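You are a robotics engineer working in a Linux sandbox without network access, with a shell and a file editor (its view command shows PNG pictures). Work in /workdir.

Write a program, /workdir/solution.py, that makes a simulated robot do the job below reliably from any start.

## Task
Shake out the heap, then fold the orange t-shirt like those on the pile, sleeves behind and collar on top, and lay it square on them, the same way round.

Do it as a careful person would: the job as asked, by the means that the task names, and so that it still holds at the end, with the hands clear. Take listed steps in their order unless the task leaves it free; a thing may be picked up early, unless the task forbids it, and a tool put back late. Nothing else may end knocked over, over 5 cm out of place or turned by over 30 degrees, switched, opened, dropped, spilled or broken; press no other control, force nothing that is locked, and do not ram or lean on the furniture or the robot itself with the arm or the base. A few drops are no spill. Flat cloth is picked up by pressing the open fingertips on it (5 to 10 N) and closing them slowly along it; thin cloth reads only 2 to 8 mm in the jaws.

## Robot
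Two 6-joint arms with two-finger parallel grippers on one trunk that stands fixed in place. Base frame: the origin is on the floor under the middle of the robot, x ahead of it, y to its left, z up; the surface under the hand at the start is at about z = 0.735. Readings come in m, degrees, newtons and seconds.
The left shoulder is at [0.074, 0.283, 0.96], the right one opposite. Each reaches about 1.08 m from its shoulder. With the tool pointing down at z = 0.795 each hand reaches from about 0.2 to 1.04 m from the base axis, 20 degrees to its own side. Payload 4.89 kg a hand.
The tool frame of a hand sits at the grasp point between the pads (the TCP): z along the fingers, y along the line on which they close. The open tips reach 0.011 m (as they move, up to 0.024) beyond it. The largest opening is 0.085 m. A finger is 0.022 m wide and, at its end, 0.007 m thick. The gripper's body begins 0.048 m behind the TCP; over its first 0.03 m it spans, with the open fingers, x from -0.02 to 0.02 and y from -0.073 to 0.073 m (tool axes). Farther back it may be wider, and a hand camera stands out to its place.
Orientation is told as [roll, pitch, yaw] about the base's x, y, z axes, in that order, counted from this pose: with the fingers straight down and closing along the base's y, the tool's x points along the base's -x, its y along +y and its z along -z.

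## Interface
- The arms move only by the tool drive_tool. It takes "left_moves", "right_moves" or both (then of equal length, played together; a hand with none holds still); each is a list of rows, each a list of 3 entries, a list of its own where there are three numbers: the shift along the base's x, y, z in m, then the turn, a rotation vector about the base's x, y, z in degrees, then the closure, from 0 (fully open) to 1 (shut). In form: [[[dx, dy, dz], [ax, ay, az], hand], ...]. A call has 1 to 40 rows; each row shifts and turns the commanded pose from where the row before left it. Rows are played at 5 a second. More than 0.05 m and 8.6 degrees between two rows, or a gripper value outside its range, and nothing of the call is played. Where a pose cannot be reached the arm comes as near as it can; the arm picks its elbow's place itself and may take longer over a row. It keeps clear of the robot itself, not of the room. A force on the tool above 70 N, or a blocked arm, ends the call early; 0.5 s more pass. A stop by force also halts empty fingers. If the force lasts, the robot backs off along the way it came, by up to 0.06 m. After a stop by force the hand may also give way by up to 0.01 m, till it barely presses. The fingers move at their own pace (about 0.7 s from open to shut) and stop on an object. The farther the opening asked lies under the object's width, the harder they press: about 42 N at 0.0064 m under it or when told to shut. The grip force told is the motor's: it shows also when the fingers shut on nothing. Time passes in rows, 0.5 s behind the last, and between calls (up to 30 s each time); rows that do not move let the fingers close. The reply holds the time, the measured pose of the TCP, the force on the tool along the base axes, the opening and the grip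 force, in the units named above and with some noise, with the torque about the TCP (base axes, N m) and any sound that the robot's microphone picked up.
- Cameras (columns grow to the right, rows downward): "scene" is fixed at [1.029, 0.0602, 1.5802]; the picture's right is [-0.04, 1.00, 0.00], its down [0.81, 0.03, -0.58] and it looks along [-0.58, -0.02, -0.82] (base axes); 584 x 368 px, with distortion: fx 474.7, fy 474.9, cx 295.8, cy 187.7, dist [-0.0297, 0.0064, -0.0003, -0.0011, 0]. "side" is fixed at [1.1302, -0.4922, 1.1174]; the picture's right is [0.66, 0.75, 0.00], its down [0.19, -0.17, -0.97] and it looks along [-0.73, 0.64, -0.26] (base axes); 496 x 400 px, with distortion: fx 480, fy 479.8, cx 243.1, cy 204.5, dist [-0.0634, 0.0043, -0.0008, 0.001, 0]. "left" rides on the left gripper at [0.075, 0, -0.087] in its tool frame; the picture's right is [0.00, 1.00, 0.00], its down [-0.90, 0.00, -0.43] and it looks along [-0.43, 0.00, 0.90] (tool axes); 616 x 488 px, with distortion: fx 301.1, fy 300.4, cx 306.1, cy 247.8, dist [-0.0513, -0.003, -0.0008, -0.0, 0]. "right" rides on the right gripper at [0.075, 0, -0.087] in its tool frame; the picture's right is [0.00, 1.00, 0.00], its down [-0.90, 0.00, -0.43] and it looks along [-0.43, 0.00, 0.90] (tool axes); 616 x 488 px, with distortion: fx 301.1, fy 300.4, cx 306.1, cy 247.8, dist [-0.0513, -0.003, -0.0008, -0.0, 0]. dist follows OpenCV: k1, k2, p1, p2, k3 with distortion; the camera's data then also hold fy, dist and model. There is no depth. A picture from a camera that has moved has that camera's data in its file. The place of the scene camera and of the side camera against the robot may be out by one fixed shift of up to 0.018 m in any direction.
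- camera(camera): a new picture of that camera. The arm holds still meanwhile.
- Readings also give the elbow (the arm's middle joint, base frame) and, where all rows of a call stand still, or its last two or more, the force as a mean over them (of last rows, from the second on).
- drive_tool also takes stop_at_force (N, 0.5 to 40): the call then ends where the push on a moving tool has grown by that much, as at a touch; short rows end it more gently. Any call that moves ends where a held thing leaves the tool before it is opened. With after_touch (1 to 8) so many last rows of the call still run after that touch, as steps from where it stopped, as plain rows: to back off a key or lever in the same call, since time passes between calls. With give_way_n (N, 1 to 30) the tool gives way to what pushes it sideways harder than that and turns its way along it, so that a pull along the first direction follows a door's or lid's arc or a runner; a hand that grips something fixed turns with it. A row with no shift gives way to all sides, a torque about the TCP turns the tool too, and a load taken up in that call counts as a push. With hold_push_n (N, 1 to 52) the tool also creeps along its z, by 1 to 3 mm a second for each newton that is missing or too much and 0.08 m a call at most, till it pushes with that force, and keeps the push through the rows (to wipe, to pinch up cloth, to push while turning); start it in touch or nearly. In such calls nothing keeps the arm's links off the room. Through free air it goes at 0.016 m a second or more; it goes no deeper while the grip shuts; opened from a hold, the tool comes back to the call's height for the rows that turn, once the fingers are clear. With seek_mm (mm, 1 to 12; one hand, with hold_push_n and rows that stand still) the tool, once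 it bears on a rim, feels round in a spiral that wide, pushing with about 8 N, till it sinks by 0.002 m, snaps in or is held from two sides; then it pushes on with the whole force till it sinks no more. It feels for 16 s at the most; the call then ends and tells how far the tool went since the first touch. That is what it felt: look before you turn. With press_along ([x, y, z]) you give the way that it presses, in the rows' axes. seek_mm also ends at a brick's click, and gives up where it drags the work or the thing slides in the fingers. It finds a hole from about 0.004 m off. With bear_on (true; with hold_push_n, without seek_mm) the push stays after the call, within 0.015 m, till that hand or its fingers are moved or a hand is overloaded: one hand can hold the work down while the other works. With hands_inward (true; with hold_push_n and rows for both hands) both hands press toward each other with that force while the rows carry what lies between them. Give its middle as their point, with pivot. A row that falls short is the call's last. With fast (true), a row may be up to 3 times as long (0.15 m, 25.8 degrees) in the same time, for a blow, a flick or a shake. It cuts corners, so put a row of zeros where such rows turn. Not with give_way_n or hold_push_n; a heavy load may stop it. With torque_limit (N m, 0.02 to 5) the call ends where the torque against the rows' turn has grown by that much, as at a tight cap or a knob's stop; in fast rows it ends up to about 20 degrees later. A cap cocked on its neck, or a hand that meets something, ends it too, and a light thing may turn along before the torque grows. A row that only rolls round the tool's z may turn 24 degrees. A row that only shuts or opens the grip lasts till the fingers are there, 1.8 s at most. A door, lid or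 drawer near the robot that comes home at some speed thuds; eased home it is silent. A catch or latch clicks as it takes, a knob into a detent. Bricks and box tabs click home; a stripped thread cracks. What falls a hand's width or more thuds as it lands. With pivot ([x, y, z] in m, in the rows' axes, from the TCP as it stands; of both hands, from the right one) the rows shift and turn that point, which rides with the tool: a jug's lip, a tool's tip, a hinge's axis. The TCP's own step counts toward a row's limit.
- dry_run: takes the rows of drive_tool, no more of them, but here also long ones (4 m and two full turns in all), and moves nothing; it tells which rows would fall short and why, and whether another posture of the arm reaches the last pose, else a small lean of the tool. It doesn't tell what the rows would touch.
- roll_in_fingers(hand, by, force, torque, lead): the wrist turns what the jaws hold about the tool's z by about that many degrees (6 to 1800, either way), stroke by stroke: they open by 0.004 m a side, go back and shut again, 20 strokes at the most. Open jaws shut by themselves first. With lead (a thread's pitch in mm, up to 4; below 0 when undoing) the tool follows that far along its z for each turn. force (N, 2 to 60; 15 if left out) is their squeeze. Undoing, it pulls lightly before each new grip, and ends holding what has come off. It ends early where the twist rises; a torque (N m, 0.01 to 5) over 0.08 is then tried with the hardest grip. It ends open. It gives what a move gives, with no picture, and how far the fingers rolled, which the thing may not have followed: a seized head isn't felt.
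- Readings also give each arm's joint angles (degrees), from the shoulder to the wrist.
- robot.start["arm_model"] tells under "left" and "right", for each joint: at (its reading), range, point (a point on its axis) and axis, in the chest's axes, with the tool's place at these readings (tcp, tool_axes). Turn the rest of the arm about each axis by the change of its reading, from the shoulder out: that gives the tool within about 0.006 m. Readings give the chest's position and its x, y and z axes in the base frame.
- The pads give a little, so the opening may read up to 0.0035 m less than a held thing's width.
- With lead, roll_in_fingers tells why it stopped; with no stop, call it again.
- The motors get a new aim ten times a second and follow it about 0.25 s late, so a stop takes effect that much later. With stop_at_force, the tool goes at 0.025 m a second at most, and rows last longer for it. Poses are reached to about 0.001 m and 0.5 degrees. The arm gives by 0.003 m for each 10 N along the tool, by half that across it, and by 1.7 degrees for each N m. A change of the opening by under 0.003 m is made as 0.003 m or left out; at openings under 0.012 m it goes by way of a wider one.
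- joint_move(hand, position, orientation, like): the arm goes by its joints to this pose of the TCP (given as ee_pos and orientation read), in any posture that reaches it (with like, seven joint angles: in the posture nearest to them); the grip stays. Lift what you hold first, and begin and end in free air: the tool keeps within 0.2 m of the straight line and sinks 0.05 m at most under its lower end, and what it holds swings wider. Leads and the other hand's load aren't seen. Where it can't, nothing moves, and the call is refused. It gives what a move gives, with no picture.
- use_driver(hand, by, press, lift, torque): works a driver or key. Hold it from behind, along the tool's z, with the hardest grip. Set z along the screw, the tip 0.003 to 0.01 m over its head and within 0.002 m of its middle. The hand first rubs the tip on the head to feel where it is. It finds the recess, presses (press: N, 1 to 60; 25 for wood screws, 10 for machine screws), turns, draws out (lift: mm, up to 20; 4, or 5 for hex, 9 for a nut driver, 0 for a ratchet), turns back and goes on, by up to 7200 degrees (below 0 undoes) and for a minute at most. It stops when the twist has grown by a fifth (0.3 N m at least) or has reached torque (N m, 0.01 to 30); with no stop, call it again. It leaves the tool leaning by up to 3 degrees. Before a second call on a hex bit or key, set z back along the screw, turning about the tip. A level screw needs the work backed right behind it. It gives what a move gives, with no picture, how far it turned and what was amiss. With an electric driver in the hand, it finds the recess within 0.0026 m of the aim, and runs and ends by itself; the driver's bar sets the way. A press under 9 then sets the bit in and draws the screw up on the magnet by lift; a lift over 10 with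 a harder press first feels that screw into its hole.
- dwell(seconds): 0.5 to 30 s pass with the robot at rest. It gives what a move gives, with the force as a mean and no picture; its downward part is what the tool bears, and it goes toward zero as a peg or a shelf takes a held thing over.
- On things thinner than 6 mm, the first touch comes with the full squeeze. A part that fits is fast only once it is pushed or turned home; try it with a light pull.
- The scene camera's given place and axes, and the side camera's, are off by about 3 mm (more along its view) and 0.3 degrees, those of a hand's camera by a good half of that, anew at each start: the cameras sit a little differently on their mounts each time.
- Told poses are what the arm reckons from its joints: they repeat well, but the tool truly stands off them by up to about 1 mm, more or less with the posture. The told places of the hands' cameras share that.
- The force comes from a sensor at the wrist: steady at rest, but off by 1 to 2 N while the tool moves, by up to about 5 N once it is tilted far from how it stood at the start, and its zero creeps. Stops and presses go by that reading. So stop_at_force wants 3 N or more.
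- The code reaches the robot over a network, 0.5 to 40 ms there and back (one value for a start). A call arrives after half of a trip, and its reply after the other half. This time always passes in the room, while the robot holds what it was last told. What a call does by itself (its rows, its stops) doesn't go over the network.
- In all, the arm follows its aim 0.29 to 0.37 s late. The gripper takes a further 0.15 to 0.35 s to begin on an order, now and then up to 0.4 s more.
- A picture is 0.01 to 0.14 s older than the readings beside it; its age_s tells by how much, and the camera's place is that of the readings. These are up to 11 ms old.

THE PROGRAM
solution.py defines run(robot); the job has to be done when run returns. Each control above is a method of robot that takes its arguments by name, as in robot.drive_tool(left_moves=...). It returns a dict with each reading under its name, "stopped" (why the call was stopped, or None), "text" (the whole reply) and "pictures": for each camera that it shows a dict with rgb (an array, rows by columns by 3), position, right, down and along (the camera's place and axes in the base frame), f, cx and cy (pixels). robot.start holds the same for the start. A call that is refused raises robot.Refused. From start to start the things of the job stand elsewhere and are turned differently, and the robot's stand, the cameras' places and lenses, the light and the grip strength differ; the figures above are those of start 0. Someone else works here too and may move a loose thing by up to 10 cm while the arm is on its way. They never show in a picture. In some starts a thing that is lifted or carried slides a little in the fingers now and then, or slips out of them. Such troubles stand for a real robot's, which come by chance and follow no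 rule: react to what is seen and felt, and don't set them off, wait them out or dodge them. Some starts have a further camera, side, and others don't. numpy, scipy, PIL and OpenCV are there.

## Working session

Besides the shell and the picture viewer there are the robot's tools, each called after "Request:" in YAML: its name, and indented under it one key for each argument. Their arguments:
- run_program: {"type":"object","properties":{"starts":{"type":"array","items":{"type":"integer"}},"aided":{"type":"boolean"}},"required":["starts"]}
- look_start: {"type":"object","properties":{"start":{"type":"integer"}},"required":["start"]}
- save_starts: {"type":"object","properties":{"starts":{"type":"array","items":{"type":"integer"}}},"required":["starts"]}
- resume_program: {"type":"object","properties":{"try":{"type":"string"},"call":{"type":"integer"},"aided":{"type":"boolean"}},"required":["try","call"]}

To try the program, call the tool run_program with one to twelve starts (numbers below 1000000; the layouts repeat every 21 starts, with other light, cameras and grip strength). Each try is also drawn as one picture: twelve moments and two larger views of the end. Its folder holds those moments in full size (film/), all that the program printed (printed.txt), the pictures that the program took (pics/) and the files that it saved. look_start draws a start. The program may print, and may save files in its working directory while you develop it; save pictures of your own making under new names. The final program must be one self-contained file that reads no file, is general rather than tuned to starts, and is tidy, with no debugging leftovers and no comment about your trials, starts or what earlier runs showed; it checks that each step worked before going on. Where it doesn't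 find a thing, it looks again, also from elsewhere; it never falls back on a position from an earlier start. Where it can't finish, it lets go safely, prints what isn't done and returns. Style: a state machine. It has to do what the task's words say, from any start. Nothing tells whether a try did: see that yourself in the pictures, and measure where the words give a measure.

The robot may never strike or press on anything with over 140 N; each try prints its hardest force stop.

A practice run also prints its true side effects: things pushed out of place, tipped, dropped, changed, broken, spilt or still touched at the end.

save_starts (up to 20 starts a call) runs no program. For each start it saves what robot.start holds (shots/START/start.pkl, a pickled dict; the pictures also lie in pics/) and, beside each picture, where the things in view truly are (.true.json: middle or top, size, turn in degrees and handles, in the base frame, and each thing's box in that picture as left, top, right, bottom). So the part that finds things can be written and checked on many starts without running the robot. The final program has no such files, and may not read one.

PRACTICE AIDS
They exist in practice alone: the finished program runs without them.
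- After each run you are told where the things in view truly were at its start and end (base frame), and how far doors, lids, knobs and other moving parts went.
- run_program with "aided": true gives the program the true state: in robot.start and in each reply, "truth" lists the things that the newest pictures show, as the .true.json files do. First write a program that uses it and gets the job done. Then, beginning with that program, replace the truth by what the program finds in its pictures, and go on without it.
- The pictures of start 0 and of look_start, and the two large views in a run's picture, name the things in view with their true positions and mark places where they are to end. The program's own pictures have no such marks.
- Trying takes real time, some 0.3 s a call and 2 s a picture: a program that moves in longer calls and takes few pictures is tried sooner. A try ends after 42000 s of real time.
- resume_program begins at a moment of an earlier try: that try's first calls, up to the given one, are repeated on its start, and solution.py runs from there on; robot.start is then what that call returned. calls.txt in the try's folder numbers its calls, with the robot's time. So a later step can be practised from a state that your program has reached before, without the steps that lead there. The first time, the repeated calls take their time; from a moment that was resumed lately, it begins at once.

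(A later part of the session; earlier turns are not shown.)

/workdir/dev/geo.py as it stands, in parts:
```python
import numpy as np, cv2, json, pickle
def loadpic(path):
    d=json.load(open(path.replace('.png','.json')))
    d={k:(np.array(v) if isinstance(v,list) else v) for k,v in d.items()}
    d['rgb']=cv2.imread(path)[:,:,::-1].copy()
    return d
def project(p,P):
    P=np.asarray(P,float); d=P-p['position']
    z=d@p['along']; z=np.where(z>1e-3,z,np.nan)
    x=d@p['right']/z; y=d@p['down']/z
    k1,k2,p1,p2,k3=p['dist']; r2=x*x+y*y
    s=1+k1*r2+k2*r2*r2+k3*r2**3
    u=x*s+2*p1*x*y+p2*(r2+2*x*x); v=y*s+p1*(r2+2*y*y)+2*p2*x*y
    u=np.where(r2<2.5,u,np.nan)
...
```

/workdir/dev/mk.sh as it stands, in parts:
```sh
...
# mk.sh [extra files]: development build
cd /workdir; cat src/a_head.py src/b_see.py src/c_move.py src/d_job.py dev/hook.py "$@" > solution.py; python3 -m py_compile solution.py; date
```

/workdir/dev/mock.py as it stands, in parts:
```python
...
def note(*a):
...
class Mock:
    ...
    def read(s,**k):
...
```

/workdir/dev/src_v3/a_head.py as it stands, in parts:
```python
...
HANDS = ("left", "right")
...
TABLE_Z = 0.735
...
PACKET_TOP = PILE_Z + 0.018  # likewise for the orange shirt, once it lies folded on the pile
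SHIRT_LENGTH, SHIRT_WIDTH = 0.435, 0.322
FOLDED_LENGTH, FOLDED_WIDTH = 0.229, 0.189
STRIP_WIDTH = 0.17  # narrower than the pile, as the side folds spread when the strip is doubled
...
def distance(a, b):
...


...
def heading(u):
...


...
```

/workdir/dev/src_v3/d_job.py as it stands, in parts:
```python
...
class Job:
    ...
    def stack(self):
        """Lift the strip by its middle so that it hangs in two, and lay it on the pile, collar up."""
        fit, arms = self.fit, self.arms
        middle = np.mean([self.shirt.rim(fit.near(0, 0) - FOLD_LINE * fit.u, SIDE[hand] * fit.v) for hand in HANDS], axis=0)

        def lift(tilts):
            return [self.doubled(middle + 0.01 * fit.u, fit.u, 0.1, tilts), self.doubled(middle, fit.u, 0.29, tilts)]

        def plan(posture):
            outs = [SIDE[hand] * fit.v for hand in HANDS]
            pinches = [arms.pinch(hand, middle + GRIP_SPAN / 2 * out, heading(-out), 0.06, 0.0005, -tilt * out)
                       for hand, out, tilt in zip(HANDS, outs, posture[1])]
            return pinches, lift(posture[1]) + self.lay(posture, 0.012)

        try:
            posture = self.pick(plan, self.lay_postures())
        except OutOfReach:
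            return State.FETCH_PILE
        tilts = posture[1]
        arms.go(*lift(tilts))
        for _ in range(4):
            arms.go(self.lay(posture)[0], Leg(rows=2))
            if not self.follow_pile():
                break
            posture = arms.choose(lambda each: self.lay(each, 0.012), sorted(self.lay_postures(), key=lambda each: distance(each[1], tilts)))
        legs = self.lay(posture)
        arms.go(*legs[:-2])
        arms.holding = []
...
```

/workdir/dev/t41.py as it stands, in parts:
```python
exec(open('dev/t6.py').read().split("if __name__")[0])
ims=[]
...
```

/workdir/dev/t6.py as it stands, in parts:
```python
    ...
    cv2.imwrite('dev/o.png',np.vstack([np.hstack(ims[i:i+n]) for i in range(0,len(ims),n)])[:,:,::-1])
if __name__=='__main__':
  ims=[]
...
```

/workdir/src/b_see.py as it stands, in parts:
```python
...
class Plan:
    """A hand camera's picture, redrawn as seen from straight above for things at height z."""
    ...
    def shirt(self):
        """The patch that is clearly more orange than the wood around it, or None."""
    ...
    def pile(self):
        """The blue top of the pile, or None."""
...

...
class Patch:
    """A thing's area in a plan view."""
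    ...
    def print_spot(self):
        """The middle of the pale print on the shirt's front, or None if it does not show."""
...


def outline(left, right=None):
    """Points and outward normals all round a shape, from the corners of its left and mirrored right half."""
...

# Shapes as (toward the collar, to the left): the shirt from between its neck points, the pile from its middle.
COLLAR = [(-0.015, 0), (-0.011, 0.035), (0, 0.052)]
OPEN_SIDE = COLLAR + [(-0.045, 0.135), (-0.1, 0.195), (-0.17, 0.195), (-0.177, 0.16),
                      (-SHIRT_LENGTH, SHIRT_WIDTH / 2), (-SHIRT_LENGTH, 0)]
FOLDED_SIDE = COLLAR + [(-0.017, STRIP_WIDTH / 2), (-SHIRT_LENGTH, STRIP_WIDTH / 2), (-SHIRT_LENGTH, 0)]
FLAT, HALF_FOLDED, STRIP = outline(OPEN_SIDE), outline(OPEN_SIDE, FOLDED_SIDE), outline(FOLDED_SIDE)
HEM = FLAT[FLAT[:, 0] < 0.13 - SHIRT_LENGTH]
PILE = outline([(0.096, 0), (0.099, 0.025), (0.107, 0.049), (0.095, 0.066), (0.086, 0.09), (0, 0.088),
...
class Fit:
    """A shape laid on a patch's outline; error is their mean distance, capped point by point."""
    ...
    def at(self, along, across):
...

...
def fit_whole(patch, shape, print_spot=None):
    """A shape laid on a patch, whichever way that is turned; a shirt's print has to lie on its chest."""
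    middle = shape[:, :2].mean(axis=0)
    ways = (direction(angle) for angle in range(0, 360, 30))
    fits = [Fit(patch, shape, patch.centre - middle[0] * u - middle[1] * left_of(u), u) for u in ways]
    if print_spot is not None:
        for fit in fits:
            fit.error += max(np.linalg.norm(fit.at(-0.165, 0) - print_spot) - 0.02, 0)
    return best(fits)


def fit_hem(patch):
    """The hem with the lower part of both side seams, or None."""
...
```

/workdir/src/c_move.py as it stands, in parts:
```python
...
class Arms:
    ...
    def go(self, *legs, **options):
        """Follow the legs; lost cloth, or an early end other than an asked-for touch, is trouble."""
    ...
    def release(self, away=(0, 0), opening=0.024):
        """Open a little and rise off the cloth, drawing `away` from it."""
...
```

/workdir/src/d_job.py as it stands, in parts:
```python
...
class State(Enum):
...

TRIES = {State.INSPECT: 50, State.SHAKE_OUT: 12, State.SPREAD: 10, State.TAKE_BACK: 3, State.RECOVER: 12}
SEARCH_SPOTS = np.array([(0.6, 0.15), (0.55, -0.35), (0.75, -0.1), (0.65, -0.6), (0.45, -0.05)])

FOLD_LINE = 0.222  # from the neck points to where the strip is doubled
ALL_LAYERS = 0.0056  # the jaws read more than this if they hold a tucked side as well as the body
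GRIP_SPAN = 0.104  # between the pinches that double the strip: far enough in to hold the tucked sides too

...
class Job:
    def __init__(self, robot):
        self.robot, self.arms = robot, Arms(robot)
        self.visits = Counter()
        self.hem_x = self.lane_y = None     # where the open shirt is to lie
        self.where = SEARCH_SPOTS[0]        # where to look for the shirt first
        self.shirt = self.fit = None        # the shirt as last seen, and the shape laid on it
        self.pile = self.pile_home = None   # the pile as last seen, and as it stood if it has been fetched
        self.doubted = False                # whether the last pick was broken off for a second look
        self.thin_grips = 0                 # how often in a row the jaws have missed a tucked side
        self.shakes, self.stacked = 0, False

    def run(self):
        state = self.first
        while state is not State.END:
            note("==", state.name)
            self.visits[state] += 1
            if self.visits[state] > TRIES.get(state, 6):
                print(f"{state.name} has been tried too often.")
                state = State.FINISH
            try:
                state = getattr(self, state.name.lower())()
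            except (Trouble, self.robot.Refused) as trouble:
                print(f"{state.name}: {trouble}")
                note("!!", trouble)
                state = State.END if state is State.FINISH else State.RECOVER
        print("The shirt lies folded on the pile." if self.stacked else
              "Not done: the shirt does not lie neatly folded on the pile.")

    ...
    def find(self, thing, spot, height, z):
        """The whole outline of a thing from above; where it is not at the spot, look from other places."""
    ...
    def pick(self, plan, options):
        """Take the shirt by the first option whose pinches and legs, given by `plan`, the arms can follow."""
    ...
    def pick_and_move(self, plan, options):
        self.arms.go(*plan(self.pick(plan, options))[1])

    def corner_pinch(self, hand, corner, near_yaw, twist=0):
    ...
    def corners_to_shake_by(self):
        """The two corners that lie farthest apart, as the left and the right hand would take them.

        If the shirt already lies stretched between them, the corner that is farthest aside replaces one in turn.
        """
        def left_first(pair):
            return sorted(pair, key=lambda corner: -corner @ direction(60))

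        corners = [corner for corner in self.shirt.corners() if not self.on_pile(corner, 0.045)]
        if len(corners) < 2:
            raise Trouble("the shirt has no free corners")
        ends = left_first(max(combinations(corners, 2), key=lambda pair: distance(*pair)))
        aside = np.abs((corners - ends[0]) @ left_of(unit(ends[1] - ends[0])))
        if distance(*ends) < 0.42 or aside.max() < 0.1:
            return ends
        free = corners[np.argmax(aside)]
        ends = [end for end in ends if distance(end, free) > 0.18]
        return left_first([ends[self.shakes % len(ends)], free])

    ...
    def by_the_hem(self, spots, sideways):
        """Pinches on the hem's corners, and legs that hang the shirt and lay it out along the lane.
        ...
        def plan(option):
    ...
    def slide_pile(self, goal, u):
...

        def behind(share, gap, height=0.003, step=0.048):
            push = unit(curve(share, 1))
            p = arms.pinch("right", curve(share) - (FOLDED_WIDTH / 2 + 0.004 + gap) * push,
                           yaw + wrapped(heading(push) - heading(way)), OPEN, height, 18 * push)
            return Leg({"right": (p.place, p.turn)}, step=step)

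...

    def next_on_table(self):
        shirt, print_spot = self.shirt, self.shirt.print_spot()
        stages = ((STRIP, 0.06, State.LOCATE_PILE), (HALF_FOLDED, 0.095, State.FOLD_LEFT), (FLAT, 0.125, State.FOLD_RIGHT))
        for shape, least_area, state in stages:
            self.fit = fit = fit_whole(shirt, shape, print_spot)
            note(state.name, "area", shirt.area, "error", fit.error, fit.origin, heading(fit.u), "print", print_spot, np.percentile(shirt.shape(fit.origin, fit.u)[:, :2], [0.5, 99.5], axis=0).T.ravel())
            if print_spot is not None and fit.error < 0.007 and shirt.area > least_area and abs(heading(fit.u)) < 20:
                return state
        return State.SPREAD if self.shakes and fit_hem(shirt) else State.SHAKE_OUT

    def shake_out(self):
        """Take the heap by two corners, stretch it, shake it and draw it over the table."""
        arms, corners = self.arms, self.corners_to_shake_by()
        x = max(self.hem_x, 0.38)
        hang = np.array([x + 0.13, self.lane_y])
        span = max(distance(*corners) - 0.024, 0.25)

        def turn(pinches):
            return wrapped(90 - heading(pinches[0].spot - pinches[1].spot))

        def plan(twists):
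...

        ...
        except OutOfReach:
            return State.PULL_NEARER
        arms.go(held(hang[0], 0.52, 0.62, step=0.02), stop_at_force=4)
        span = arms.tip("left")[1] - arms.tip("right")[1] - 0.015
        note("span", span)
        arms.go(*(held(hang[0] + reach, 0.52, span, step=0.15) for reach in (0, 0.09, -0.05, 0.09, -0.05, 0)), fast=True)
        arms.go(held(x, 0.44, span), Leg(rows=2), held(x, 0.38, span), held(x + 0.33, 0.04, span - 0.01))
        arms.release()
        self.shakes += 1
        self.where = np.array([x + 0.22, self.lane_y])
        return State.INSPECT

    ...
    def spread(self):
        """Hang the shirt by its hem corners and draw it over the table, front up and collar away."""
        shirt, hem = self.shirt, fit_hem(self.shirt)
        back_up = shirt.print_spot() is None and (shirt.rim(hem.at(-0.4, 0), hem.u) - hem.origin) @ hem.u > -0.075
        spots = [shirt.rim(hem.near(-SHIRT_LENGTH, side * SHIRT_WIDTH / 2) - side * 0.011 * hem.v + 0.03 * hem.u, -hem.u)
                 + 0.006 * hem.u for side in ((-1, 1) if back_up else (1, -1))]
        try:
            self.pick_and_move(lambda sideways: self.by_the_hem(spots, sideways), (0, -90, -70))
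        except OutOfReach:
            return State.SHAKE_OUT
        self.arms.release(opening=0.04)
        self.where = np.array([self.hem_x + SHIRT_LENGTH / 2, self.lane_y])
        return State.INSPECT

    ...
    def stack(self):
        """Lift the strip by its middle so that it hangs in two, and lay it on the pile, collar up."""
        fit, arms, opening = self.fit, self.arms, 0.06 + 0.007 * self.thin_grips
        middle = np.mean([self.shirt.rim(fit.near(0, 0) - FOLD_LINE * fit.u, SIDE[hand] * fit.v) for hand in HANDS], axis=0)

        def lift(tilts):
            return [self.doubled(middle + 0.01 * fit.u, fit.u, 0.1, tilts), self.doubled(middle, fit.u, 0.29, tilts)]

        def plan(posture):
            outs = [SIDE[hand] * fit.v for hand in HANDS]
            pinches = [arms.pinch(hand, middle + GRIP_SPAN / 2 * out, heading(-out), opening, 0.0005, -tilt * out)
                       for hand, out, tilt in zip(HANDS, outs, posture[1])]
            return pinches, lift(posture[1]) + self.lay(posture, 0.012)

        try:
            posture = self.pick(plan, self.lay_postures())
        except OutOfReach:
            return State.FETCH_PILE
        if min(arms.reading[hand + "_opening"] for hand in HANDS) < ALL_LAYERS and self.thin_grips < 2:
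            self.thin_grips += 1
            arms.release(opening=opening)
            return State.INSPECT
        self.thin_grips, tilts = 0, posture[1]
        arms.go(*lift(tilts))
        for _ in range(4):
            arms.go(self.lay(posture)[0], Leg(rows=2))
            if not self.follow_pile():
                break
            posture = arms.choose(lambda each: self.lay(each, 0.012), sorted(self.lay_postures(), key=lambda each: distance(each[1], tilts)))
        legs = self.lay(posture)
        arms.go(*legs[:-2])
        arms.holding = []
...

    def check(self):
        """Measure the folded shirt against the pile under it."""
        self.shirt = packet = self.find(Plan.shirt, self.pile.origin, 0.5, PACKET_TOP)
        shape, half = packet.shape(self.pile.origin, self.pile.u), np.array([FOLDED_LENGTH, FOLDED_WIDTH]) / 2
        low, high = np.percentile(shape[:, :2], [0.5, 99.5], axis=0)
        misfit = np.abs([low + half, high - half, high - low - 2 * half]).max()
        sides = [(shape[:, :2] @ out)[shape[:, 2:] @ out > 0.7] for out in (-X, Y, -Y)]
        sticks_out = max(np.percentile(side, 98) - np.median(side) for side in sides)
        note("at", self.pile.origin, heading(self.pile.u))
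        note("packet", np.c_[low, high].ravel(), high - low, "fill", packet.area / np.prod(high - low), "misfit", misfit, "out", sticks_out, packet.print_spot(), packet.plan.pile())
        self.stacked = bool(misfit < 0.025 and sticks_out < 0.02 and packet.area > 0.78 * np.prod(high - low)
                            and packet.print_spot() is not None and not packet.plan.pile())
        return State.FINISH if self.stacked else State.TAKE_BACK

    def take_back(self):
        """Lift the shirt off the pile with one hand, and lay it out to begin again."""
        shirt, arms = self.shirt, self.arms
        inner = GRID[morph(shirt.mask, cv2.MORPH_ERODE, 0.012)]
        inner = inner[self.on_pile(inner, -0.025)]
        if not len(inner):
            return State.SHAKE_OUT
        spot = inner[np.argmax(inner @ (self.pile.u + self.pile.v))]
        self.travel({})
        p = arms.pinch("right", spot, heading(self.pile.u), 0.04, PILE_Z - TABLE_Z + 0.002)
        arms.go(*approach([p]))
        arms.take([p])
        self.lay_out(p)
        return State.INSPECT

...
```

View /workdir/dev/o1.png

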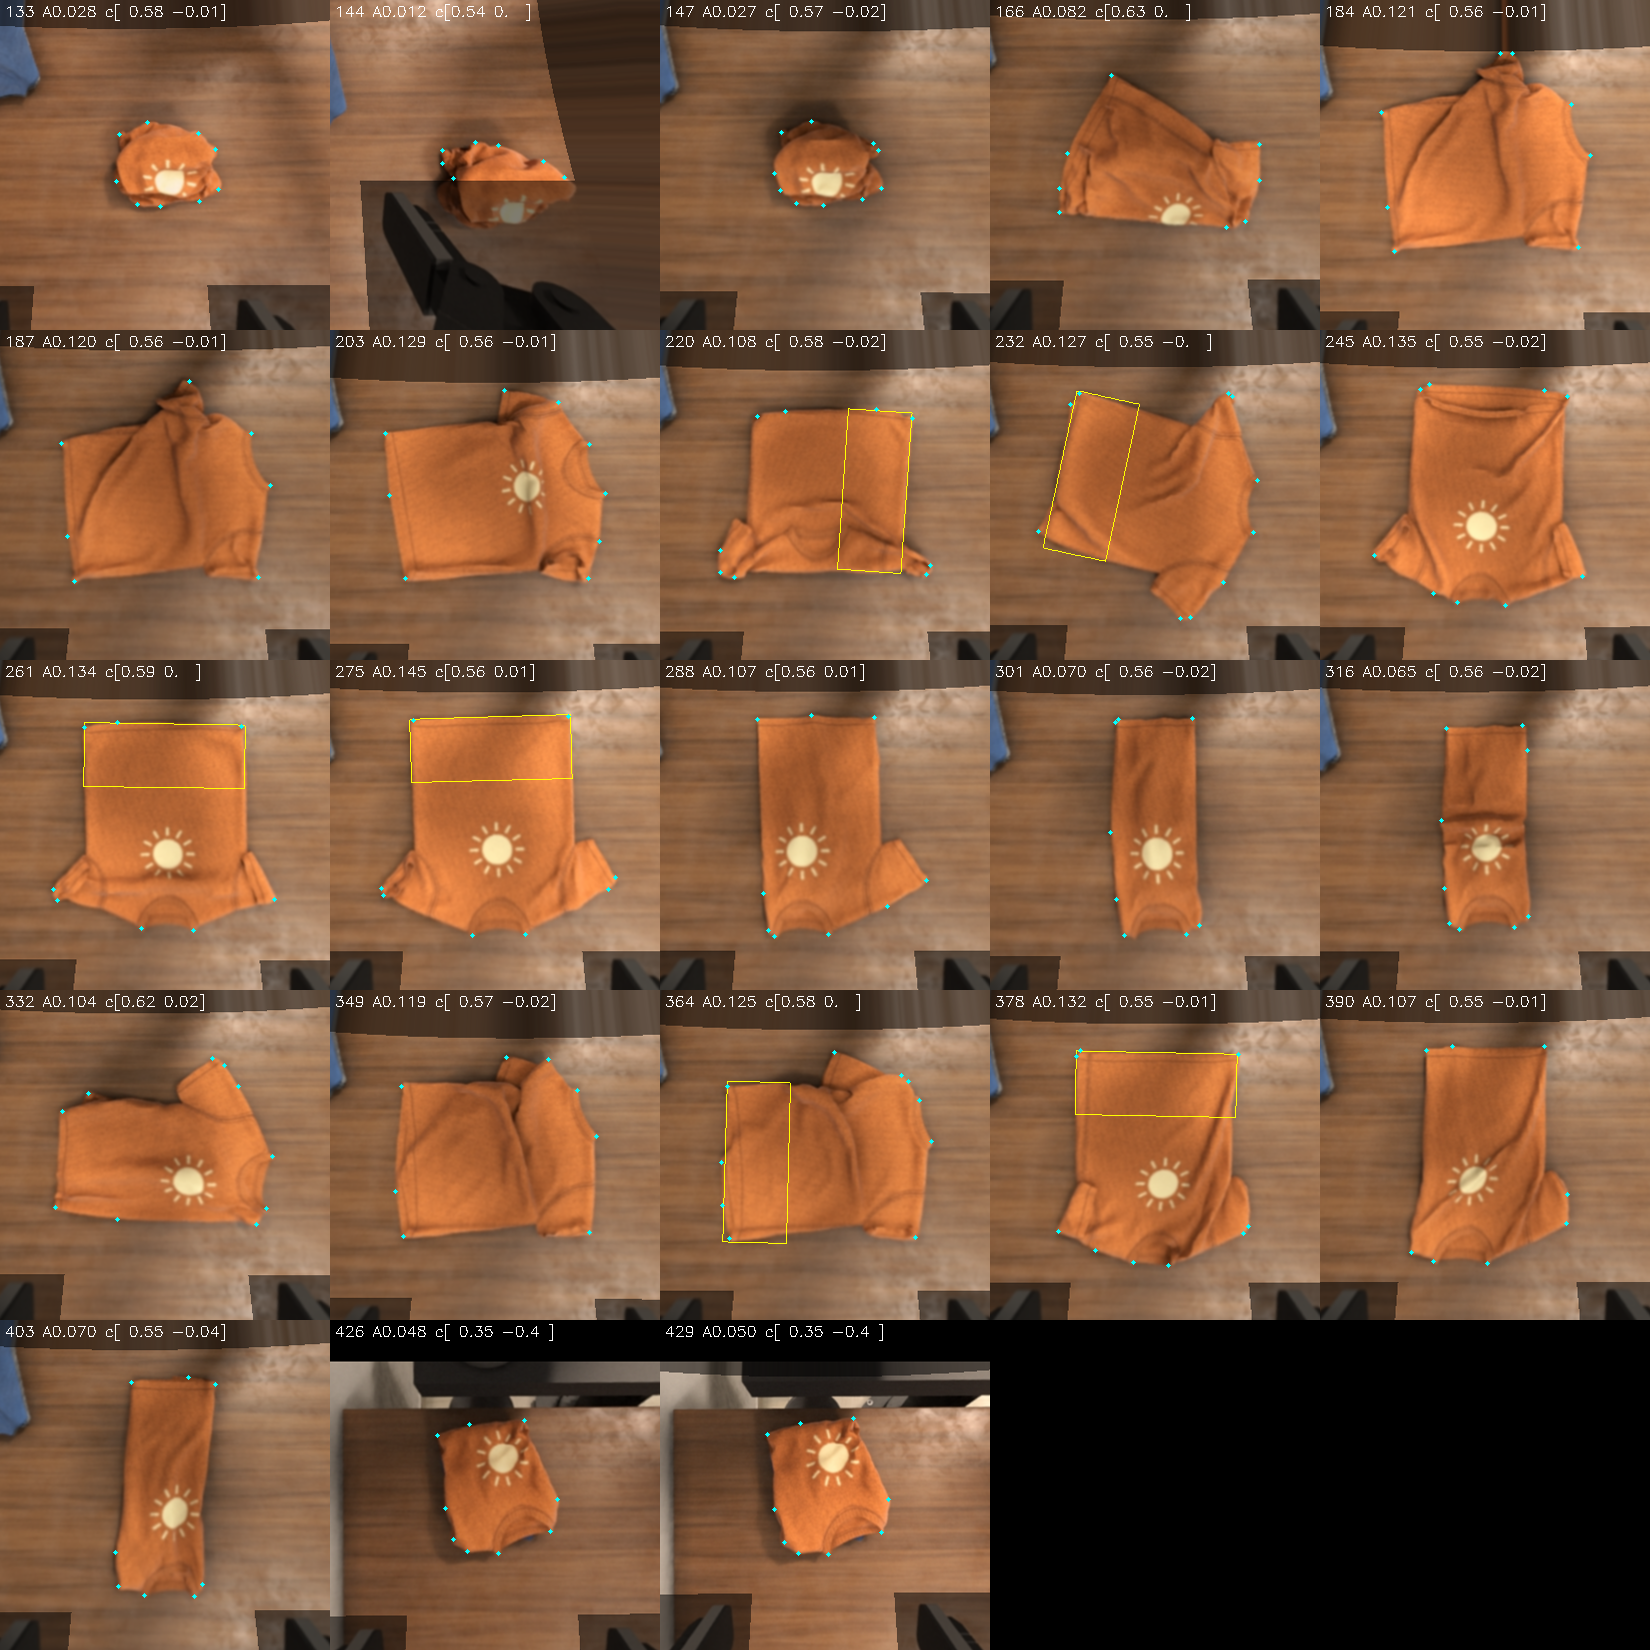

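View /workdir/dev/o.png

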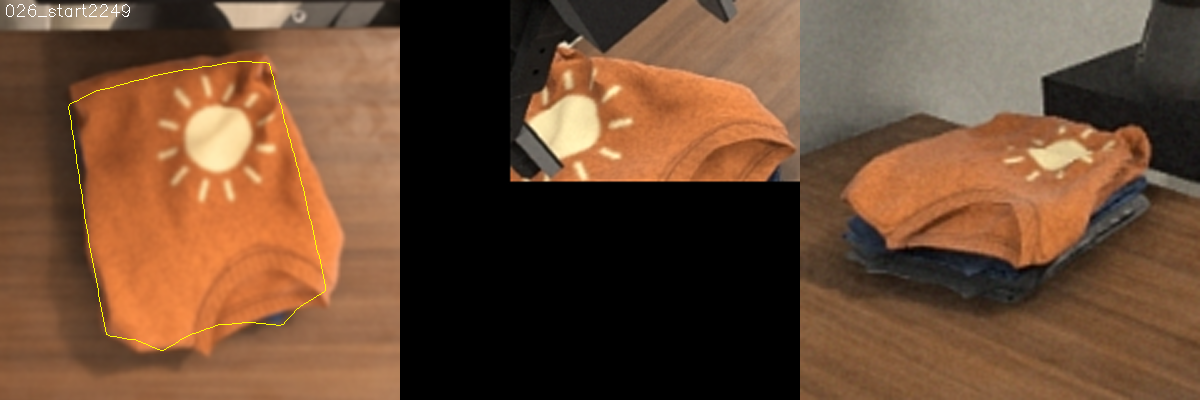

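```bash
cd /workdir && head -20 runs/026_start2249/calls.txt; sed -n '80,95p' runs/026_start2249/calls.txt; echo; sed -n '1,20p;84,92p' runs/024_start2249/calls.txt; ls runs/026_start2249/pics | grep png | head -12 | tr '\n' ' '; grep -A9 "== STACK" runs/026_start2249/log.txt | grep -v "truth\|dry" | cut -c1-170
```

```text
1 0.1 s dry_run
2 2.1 s drive_tool
3 2.1 s camera
4 2.3 s camera
5 2.5 s camera
6 2.7 s dry_run
7 4.8 s drive_tool
8 4.8 s camera
9 5.1 s dry_run
10 8.6 s drive_tool
11 8.6 s camera
12 8.6 s camera
13 10.2 s drive_tool
14 11.9 s drive_tool
15 15.6 s drive_tool
16 15.6 s camera
17 15.6 s camera
18 20.6 s drive_tool
19 20.6 s camera
20 20.6 s camera
80 99.0 s camera
81 99.0 s camera
82 100.5 s drive_tool
83 101.4 s drive_tool
84 102.3 s drive_tool
85 105.4 s drive_tool
86 107.5 s drive_tool
87 107.5 s camera
88 107.5 s camera
89 107.8 s dry_run
90 107.8 s dry_run
91 107.9 s dry_run
92 107.9 s dry_run
93 107.9 s dry_run
94 108.0 s dry_run
95 108.0 s dry_run

1 0.1 s dry_run
2 2.1 s drive_tool
3 2.1 s camera
4 2.3 s camera
5 2.5 s camera
6 2.7 s dry_run
7 4.8 s drive_tool
8 4.8 s camera
9 5.1 s dry_run
10 8.6 s drive_tool
11 8.6 s camera
12 8.6 s camera
13 10.2 s drive_tool
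14 11.9 s drive_tool
15 15.6 s drive_tool
16 15.6 s camera
17 15.6 s camera
18 20.6 s drive_tool
19 20.6 s camera
20 20.6 s camera
84 102.3 s drive_tool
85 105.4 s drive_tool
86 107.5 s drive_tool
87 107.5 s camera
88 107.5 s camera
89 111.2 s drive_tool
90 111.2 s camera
91 111.3 s camera
92 111.3 s camera
105_side.png 106_left.png 130_right.png 133_right.png 136_right.png 144_right.png 147_left.png 150_left.png 151_right.png 166_left.png 169_left.png 170_right.png == STACK
--
== STACK
option (np.float64(-32.0), (12, 12)) 0
 #181 t=377.7 r5 l[0.555 0.043 0.827][  0 -12 -88] Fz0.9 o60.4 g0 r[ 0.559 -0.096  0.825][  0 -12  92] Fz0.5 o60.0 g0 
 #184 t=379.3 r10 l[0.556 0.029 0.759][  0 -12 -88] Fz3.1 o60.4 g0 r[ 0.558 -0.082  0.758][  0 -12  92] Fz2.9 o60.0 g0 
 #185 t=380.1 r12 l[0.556 0.029 0.758][  0 -12 -88] Fz6.9 o60.4 g1 r[ 0.559 -0.082  0.757][  0 -12  92] Fz6.8 o60.4 g2 
 #186 t=386.4 r108 l[0.556 0.028 0.764][  0 -12 -88] Fz4.9 o6.4 g18 r[ 0.56  -0.082  0.763][  0 -12  92] Fz6.9 o5.2 g9 
 #187 t=389.1 r30 l[0.556 0.028 0.811][  0 -12 -88] Fz0.4 o60.4 g0 r[ 0.559 -0.082  0.81 ][  0 -12  92] Fz-0.6 o60.0 g0 
== INSPECT
--
== STACK
option (np.float64(-32.0), (12, 12)) 0
 #276 t=534.9 r4 l[0.554 0.021 0.825][  0 -12 -94] Fz0.9 o67.2 g0 r[ 0.544 -0.115  0.824][  0 -12  86] Fz0.8 o66.8 g0 
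 #279 t=536.5 r10 l[0.553 0.007 0.758][  0 -12 -94] Fz5.4 o67.6 g2 r[ 0.546 -0.102  0.757][  0 -12  86] Fz6.6 o67.2 g1 
 #280 t=537.4 r10 l[0.553 0.007 0.757][  0 -12 -94] Fz7.6 o68.0 g2 r[ 0.546 -0.102  0.757][  0 -12  86] Fz7.1 o67.2 g1 
 #281 t=540.3 r48 l[0.553 0.007 0.765][  1 -12 -94] Fz7.0 o8.4 g35 r[ 0.546 -0.101  0.764][ -1 -12  86] Fz7.2 o6.4 g22 
OFF [array([-0.   , -0.001,  0.005]), array([-0.   ,  0.   ,  0.004])]
 #282 t=542.4 r33 l[0.553 0.012 1.05 ][  0 -10 -94] Fz0.1 o8.4 g35 r[ 0.544 -0.106  1.051][  0 -10  86] Fz-0.2 o6.4 g22 
```

```bash
cd /workdir && cat > dev/t43.py <<'EOF'
exec(open('dev/t6.py').read().split("if __name__")[0])
import json,pickle,os
out=[]
for r in sorted(glob.glob('runs/02[2346]_*')):
    for f in sorted(glob.glob(r+'/pics/*.png')):
        if not f.endswith(('left.png','right.png')) or int(f.split('/')[-1][:3])<14: continue
        j=json.load(open(f[:-3]+'json'))
        if j['position'][2]<1.28 or j['along'][2]>-0.9: continue
        pl=Plan(loadpic(f),TABLE_Z+0.004); s=pl.shirt()
        if not s or not s.whole or s.area<0.058: continue
        out.append((f,np.packbits(s.mask),np.packbits(pl.seen),s.print_spot()))
pickle.dump(out,open('dev/t43.pkl','wb')); print(len(out))
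EOF
time python3 dev/t43.py
cat > dev/t44.py <<'EOF'
exec(open('dev/t6.py').read().split("if __name__")[0])
import pickle,types
def load():
    for f,m,seen,ps in pickle.load(open('dev/t43.pkl','rb')):
        un=lambda b:np.unpackbits(b)[:550*950].reshape(550,950)>0
        yield f,Patch(un(m),types.SimpleNamespace(seen=un(seen))),ps
def body(shape): return shape[~((np.abs(shape[:,1])>0.12)&(shape[:,0]>-0.2))]
if __name__=='__main__':
  rows={0:[],1:[],2:[]}
  for f,s,ps in load():
    if ps is None: continue
    for k,(shape,a) in enumerate(((STRIP,.06),(HALF_FOLDED,.095),(FLAT,.12))):
        if not a<s.area<a*1.35: continue
        fit=fit_whole(s,shape,ps)
        if fit.error>0.011 or abs(heading(fit.u))>25: continue
        b=Fit(s,body(shape),fit.origin,fit.u); o=ps-b.origin
        rows[k].append((b.error,f"{f[5:].replace('/pics/',' ').replace('_start','_')[:-9]:14s} A{s.area:.3f} e{fit.error*1e3:.1f} b{b.error*1e3:.1f} p{o@b.u*1e3:.0f},{o@b.v*1e3:.0f}"))
  for k in rows:
    print(k); R=[r[1].ljust(48) for r in sorted(rows[k])]
    for i in range(0,len(R),3): print(*R[i:i+3])
EOF
python3 dev/t44.py
```

```text
153
0
024_3581 084   A0.070 e2.6 b2.6 p-164,-1         023_19 088     A0.071 e2.7 b2.7 p-164,13         024_2848 084   A0.070 e2.8 b2.8 p-165,-2        
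022_8 087      A0.070 e2.8 b2.8 p-167,4          023_9 084      A0.070 e3.1 b3.1 p-166,2          022_1 090      A0.071 e3.1 b3.1 p-167,2         
024_2249 087   A0.069 e3.1 b3.1 p-166,6          026_2249 301   A0.070 e3.3 b3.3 p-165,3          023_5004 086   A0.070 e3.5 b3.5 p-164,-0        
022_11 088     A0.070 e3.6 b3.6 p-165,1          024_2553 084   A0.069 e3.6 b3.6 p-163,3          023_18 086     A0.070 e3.7 b3.7 p-165,0         
022_17 085     A0.069 e3.7 b3.8 p-167,-1         024_3735 084   A0.069 e3.8 b3.8 p-163,1          024_3277 084   A0.069 e3.8 b3.8 p-168,5         
024_3440 082   A0.068 e3.9 b3.9 p-165,8          023_16 086     A0.069 e3.9 b3.9 p-164,0          023_2044 113_  A0.068 e3.9 b3.9 p-167,8         
026_2249 403   A0.070 e6.1 b4.0 p-168,22         023_3 085      A0.070 e4.1 b4.1 p-166,-4         023_4 089      A0.068 e4.3 b4.3 p-169,-7        
023_14 086     A0.068 e4.3 b4.3 p-165,-2         024_2394 087   A0.068 e4.5 b4.5 p-165,1          023_13 083     A0.069 e4.6 b4.6 p-164,-2        
023_15 087     A0.067 e4.6 b4.6 p-164,8          024_3134 083   A0.068 e4.8 b4.8 p-163,2          024_2988 084   A0.068 e4.9 b4.9 p-170,-3        
024_2116 084   A0.068 e5.4 b5.4 p-165,-4        
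1
022_1 070      A0.108 e3.6 b2.0 p-168,-1         023_2044 096   A0.110 e4.5 b2.3 p-166,3          022_10 074     A0.106 e3.4 b2.4 p-166,3         
024_2394 069   A0.106 e3.2 b2.4 p-167,-1         023_18 069     A0.106 e3.7 b2.5 p-168,1          024_3277 067   A0.108 e4.1 b2.7 p-169,-2        
023_19 069     A0.111 e5.0 b2.7 p-166,10         023_14 068     A0.105 e3.6 b2.8 p-167,-1         024_2249 070   A0.106 e4.2 b2.8 p-169,4         
023_3 067      A0.107 e4.4 b2.9 p-170,-5         022_8 069      A0.106 e4.2 b2.9 p-167,0          024_3735 067   A0.105 e4.6 b3.3 p-166,-3        
026_2249 288   A0.107 e5.1 b3.3 p-168,-4         022_11 071     A0.104 e4.4 b3.4 p-168,1          022_17 068     A0.104 e4.4 b3.7 p-167,-2        
026_2249 390   A0.107 e4.6 b3.7 p-169,18         024_2988 067   A0.103 e4.4 b3.7 p-169,-1         023_5004 068   A0.106 e4.9 b3.8 p-167,-5        
024_2848 067   A0.104 e4.7 b3.8 p-166,-7         024_2553 068   A0.103 e5.0 b4.0 p-166,-2         024_3134 067   A0.105 e4.6 b4.0 p-166,-2        
022_7 089      A0.101 e4.5 b4.3 p-167,-9         024_3581 069   A0.103 e4.9 b4.3 p-166,-8         023_16 067     A0.102 e5.0 b4.3 p-166,-5        
023_9 067      A0.104 e5.4 b4.5 p-168,2          023_13 067     A0.102 e4.9 b4.6 p-167,-4         023_4 070      A0.102 e5.4 b4.8 p-167,-8        
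024_2698 073   A0.102 e5.3 b4.8 p-166,-8         023_15 070     A0.101 e5.0 b5.0 p-166,-1         024_3440 065   A0.102 e6.2 b5.5 p-172,4         
024_2116 067   A0.102 e6.7 b5.6 p-165,-7        
2
024_2848 051   A0.142 e3.8 b1.5 p-170,5          026_2249 275   A0.145 e5.0 b1.5 p-170,5          024_2116 050   A0.141 e4.1 b1.7 p-170,4         
024_2553 051   A0.140 e4.3 b1.7 p-170,6          024_3581 052   A0.144 e4.4 b1.7 p-170,4          022_8 051      A0.143 e3.9 b1.7 p-169,4         
023_4 052      A0.140 e3.9 b1.8 p-170,5          024_2249 052   A0.142 e4.5 b1.8 p-170,7          022_1 053      A0.146 e4.6 b1.8 p-169,4         
022_17 051     A0.142 e3.9 b1.8 p-168,5          023_9 050      A0.141 e3.9 b1.8 p-169,7          024_2698 055   A0.137 e3.3 b1.8 p-173,7         
024_3735 051   A0.143 e4.3 b1.9 p-170,6          024_2988 050   A0.141 e3.9 b1.9 p-169,6          023_15 052     A0.135 e3.5 b2.0 p-168,6         
024_2394 052   A0.140 e4.2 b2.0 p-170,7          023_13 051     A0.139 e3.8 b2.0 p-169,7          022_7 071      A0.140 e3.7 b2.0 p-173,7         
023_14 050     A0.140 e3.7 b2.1 p-169,5          023_3 051      A0.145 e4.8 b2.1 p-170,3          022_11 054     A0.135 e4.6 b2.1 p-171,6         
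023_16 051     A0.140 e4.2 b2.1 p-170,7          024_3134 051   A0.142 e3.9 b2.1 p-170,6          023_5004 051   A0.145 e4.6 b2.2 p-169,4         
023_2044 072   A0.141 e5.4 b2.5 p-172,10         023_1015 087   A0.135 e5.1 b2.6 p-172,11         023_18 051     A0.139 e4.6 b2.6 p-172,6         
024_3277 050   A0.140 e4.6 b2.6 p-174,3          023_19 052     A0.139 e4.5 b2.8 p-169,8          022_10 056     A0.135 e4.9 b2.8 p-172,11        
024_3440 050   A0.132 e6.1 b4.2 p-175,9          026_2249 378   A0.132 e5.9 b4.3 p-172,20         026_2249 245   A0.135 e7.5 b5.7 p-157,-5        
023_1015 071   A0.134 e7.3 b6.1 p-173,9          026_2249 261   A0.134 e7.3 b6.3 p-172,3         
real	0m31.237s
user	0m30.252s
sys	0m0.955s
```

```bash
cd /workdir && python3 - <<'EOF'
def sub(path, old, new):
    s=open(path).read(); assert s.count(old)==1,(path,old,s.count(old)); open(path,'w').write(s.replace(old,new))
B,C,D='src/b_see.py','src/c_move.py','src/d_job.py'
# no re-pinch
sub(D,'''        fit, arms, opening = self.fit, self.arms, 0.06 + 0.007 * self.thin_grips
''','''        fit, arms = self.fit, self.arms
''')
sub(D,"heading(-out), opening, 0.0005, -tilt * out)","heading(-out), GRIP_WIDTH, 0.0005, -tilt * out)")
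sub(D,'''        if min(arms.reading[hand + "_opening"] for hand in HANDS) < ALL_LAYERS and self.thin_grips < 2:
            self.thin_grips += 1
            arms.release(opening=opening)
            return State.INSPECT
        self.thin_grips, tilts = 0, posture[1]
''','''        tilts = posture[1]
''')
sub(D,'''        self.thin_grips = 0                 # how often in a row the jaws have missed a tucked side
''','''        self.hem_is_next = False            # whether the shirt has been made ready to be spread by its hem
''')
sub(D,'''ALL_LAYERS = 0.0056  # the jaws read more than this if they hold a tucked side as well as the body
''','''GRIP_WIDTH = 0.06  # the cloth that each of these pinches gathers
''')
sub(D,"height=0.003, step=0.048","height=0.0035, step=0.048")
# stages without sleeves
sub(B,'''FLAT, HALF_FOLDED, STRIP = outline(OPEN_SIDE), outline(OPEN_SIDE, FOLDED_SIDE), outline(FOLDED_SIDE)
''','''FLAT, HALF_FOLDED = without_sleeves(outline(OPEN_SIDE)), without_sleeves(outline(OPEN_SIDE, FOLDED_SIDE))
STRIP = outline(FOLDED_SIDE)
''')
sub(B,'''# Shapes as (toward''','''def without_sleeves(shape):
    return shape[(np.abs(shape[:, 1]) < 0.12) | (shape[:, 0] < -0.2)]


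# Shapes as (toward''')
sub(B,'''OPEN_SIDE = COLLAR + [(-0.045, 0.135), (-0.1, 0.195), (-0.17, 0.195), (-0.177, 0.16),
                      (-SHIRT_LENGTH, SHIRT_WIDTH / 2), (-SHIRT_LENGTH, 0)]
''','''OPEN_SIDE = COLLAR + [(-0.045, 0.135), (-0.177, 0.16), (-SHIRT_LENGTH, SHIRT_WIDTH / 2), (-SHIRT_LENGTH, 0)]
''')
sub(B,"fit.at(-0.165, 0) - print_spot) - 0.02, 0)","fit.at(PRINT_PLACE, 0) - print_spot) - 0.015, 0)")
sub('src/a_head.py',"FOLDED_LENGTH, FOLDED_WIDTH =","PRINT_PLACE = -0.168  # the middle of the print on the chest, from the neck points\nFOLDED_LENGTH, FOLDED_WIDTH =")
s=open(D).read(); a=s.index('    def next_on_table(self):'); b=s.index('    def shake_out(self):')
s=s[:a]+'''    def next_on_table(self):
        shirt, print_spot = self.shirt, self.shirt.print_spot()
        for shape, least_area, most_error, state in STAGES:
            self.fit = fit = fit_whole(shirt, shape, print_spot)
            note(state.name, "area", shirt.area, "error", fit.error, fit.origin, heading(fit.u), "print", print_spot, np.percentile(shirt.shape(fit.origin, fit.u)[:, :2], [0.5, 99.5], axis=0).T.ravel())
            if (print_spot is not None and shirt.area > least_area and abs(heading(fit.u)) < 20
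                    and fit.error < most_error * (1 + 0.03 * self.shakes)):
                return state
        return State.SPREAD if self.hem_is_next and fit_hem(shirt) else State.SHAKE_OUT

'''+s[b:]
open(D,'w').write(s)
sub(D,'''TRIES = {State.INSPECT: 50, State.SHAKE_OUT: 12, State.SPREAD: 10, State.TAKE_BACK: 3, State.RECOVER: 12}
''','''TRIES = {State.INSPECT: 120, State.SHAKE_OUT: 28, State.SPREAD: 24, State.RECOVER: 20, State.TAKE_BACK: 3}

# The stages of folding: the shirt's outline, its least area, the largest error of the fit, and the step that follows.
STAGES = ((STRIP, 0.06, 0.0065, State.LOCATE_PILE), (HALF_FOLDED, 0.095, 0.0065, State.FOLD_LEFT),
          (FLAT, 0.12, 0.004, State.FOLD_RIGHT))

''')
sub(D,"TRIES.get(state, 6)","TRIES.get(state, 12)")
sub(D,'''        self.shakes += 1
''','''        self.shakes, self.hem_is_next = self.shakes + 1, True
''')
sub(D,'''            self.pick_and_move(lambda sideways: self.by_the_hem(spots, sideways), (0, -90, -70))
        except OutOfReach:
            return State.SHAKE_OUT
        self.arms.release(opening=0.04)
''','''            sideways = self.pick_and_move(lambda sideways: self.by_the_hem(spots, sideways), (0, -90, -70))
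        except OutOfReach:
            return State.SHAKE_OUT
        self.arms.release(opening=0.04)
        self.hem_is_next = sideways != 0
''')
sub(D,'''        self.arms.go(*plan(self.pick(plan, options))[1])
''','''        option = self.pick(plan, options)
        self.arms.go(*plan(option)[1])
        return option
''')
sub(D,'''        """The two corners that lie farthest apart, as the left and the right hand would take them.

        If the shirt already lies stretched between them, the corner that is farthest aside replaces one in turn.
        """
''','''        """The sleeves of a fairly open shirt, else the two corners that lie farthest apart; the left hand's first.

        If the shirt already lies stretched between those, the corner that is farthest aside replaces one in turn.
        """
''')
sub(D,'''        ends = left_first(max(combinations''','''        if self.shirt.area > 0.11 and self.fit.error < 0.012 and self.shakes % 4:
            return left_first(min(corners, key=lambda corner: distance(corner, self.fit.at(-0.05, side * 0.24)))
                              for side in (1, -1))
        ends = left_first(max(combinations''')
s=open(D).read(); a=s.index('    def check(self):'); b=s.index('    def take_back(self):')
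s=s[:a]+'''    def check(self):
        """Measure the folded shirt against the pile under it; each fault counts as a share of what is allowed."""
        self.shirt = packet = self.find(Plan.shirt, self.pile.origin, 0.5, PACKET_TOP)
        shape, half = packet.shape(self.pile.origin, self.pile.u), np.array([FOLDED_LENGTH, FOLDED_WIDTH]) / 2
        low, high = np.percentile(shape[:, :2], [0.5, 99.5], axis=0)
        sides = [(shape[:, :2] @ out)[shape[:, 2:] @ out > 0.7] for out in (-X, Y, -Y)]
        print_spot, front_up = packet.print_spot(), packet.print_spot() is not None and not packet.plan.pile()
        faults = {"size and edges": np.abs([low + half, high - half, high - low - 2 * half]).max() / 0.025,
                  "sticking out": max(np.percentile(side, 98) - np.median(side) for side in sides) / 0.015,
                  "squareness": (1 - packet.area / np.prod(high - low)) / 0.195,
                  "chest in the middle": abs((print_spot - packet.centre) @ self.pile.v) / 0.018 if front_up else np.inf}
        note("at", self.pile.origin, heading(self.pile.u))
        note("packet", np.c_[low, high].ravel(), high - low, "fill", packet.area / np.prod(high - low), "misfit", faults["size and edges"] * 0.025, "out", faults["sticking out"] * 0.015, packet.print_spot(), packet.plan.pile())
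        note("faults", np.array(list(faults.values())))
        worst = max(faults, key=faults.get)
        self.stacked = faults[worst] < 1
        if not self.stacked:
            print(f"The folded shirt is not neat enough: {worst}.")
        return State.FINISH if self.stacked else State.TAKE_BACK

'''+s[b:]
open(D,'w').write(s)
EOF
python3 dev/mock.py 0 7 10 17
cat > dev/t45.py <<'EOF'
exec(open('dev/t44.py').read().split("if __name__")[0])
for f,s,ps in load():
    if '026_' not in f and '2698' not in f and int(f.split('/')[-1][:3])>45: continue
    fit=fit_whole(s,FLAT,ps); h=fit_hem(s)
    print(f[5:].replace('/pics/',' ')[:-4],f'A{s.area:.3f} e{fit.error*1e3:.1f} h{heading(fit.u):.0f}',None if h is None else (round(h.error*1e3,1),round(heading(h.u))),ps is not None)
EOF
python3 dev/t45.py | column -c 200
```

```text
The shirt lies folded on the pile.
0 98 42 shake_out spread fold_right fold_left stack
The shirt lies folded on the pile.
7 151 60 shake_out pull_nearer shake_out spread fold_right fold_left stack slide_pile stack slide_pile
The shirt lies folded on the pile.
10 102 43 shake_out spread fold_right fold_left stack
The shirt lies folded on the pile.
17 98 42 shake_out spread fold_right fold_left stackbash: column: command not found
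Traceback (most recent call last):
  File "/workdir/dev/t45.py", line 1, in <module>
    exec(open('dev/t44.py').read().split("if __name__")[0])
    ~~~~^^^^^^^^^^^^^^^^^^^^^^^^^^^^^^^^^^^^^^^^^^^^^^^^^^^
  File "<string>", line 1
    exec(open('dev/t6.py').read().split("
                                        ^
SyntaxError: unterminated string literal (detected at line 1)
```

```bash
cd /workdir && sed -i '1s/.*/import sys; sys.path.insert(0,"dev"); from t44 import */' dev/t45.py && python3 dev/t45.py | awk '{printf "%-66s", $0; if (NR%3==0) print ""}'
```

```text
022_start1 034_left A0.107 e8.8 h3 (np.float64(1.7), 3) True      022_start11 037_left A0.101 e9.7 h1 (np.float64(1.9), 2) True     022_start17 034_left A0.107 e9.0 h5 (np.float64(1.8), 5) True     
022_start8 034_left A0.105 e9.0 h6 (np.float64(1.7), 6) True      023_start13 034_left A0.107 e8.8 h1 (np.float64(1.6), 2) True     023_start14 034_left A0.101 e9.3 h6 (np.float64(1.7), 6) True     
023_start15 035_left A0.103 e9.2 h3 (np.float64(1.8), 4) True     023_start16 034_left A0.106 e8.7 h4 (np.float64(1.3), 4) True     023_start18 034_left A0.101 e9.5 h6 (np.float64(2.2), 7) True     
023_start19 035_left A0.092 e23.7 h-3 (np.float64(2.8), -2) True  023_start3 035_left A0.106 e9.0 h5 (np.float64(1.9), 5) True      023_start4 035_left A0.107 e8.8 h4 (np.float64(1.7), 4) True      
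023_start5004 034_left A0.105 e9.1 h4 (np.float64(1.8), 4) True   023_start9 032_left A0.095 e19.0 h1 (np.float64(2.0), 1) True     024_start2116 034_left A0.107 e8.8 h-1 (np.float64(1.7), -1) True 
024_start2249 034_left A0.095 e15.8 h-0 (np.float64(2.0), 0) True 024_start2394 035_left A0.102 e9.3 h1 (np.float64(1.7), 2) True   024_start2553 034_left A0.103 e9.2 h2 (np.float64(1.8), 3) True   
024_start2698 039_left A0.108 e9.1 h3 (np.float64(2.0), 3) True   024_start2698 055_left A0.137 e1.8 h-0 (np.float64(1.7), -1) True 024_start2698 073_left A0.102 e14.5 h3 None True                  
024_start2698 166_left A0.071 e13.4 h38 None False                024_start2698 239_left A0.109 e6.4 h-176 (np.float64(2.7), 7) False024_start2698 253_left A0.143 e1.7 h1 (np.float64(1.6), 0) False  
024_start2698 278_left A0.141 e4.8 h2 (np.float64(2.2), 1) False  024_start2698 302_left A0.143 e5.6 h5 (np.float64(2.4), 4) False  024_start2698 326_left A0.132 e9.1 h-1 (np.float64(2.2), -1) False
024_start2698 351_left A0.132 e9.1 h-2 (np.float64(2.0), -2) False024_start2848 035_left A0.106 e9.0 h3 (np.float64(1.9), 3) True   024_start2988 034_left A0.106 e9.1 h0 (np.float64(1.8), 1) True   
024_start3134 035_left A0.107 e9.1 h-0 (np.float64(1.8), 1) True  024_start3277 034_left A0.094 e6.4 h179 (np.float64(2.1), -4) False024_start3440 034_left A0.104 e9.1 h2 (np.float64(1.9), 3) True   
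024_start3581 035_left A0.104 e9.1 h5 (np.float64(1.8), 6) True   024_start3735 034_left A0.104 e9.0 h6 (np.float64(1.8), 6) True   026_start2249 166_left A0.082 e10.7 h174 None False               
026_start2249 187_left A0.120 e13.0 h-97 None False               026_start2249 203_left A0.129 e8.3 h99 None True                  026_start2249 220_left A0.108 e6.0 h180 (np.float64(2.7), -94) False
026_start2249 232_left A0.127 e11.6 h76 (np.float64(5.4), 78) False026_start2249 245_left A0.135 e5.7 h-3 None True                  026_start2249 261_left A0.134 e6.4 h1 (np.float64(2.5), -1) True  
026_start2249 275_left A0.145 e1.6 h2 (np.float64(1.5), 2) True   026_start2249 288_left A0.107 e50.8 h16 None True                 026_start2249 301_left A0.070 e19.4 h2 None True                  
026_start2249 316_left A0.065 e64.9 h-0 None True                 026_start2249 332_left A0.104 e55.1 h107 None True                026_start2249 349_left A0.119 e10.2 h-177 None False              
026_start2249 364_left A0.125 e10.5 h92 (np.float64(5.0), 88) False026_start2249 378_left A0.132 e8.8 h-1 (np.float64(2.0), -1) True 026_start2249 390_left A0.107 e12.4 h-1 None True                 
026_start2249 403_left A0.070 e20.8 h-17 None True                
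```

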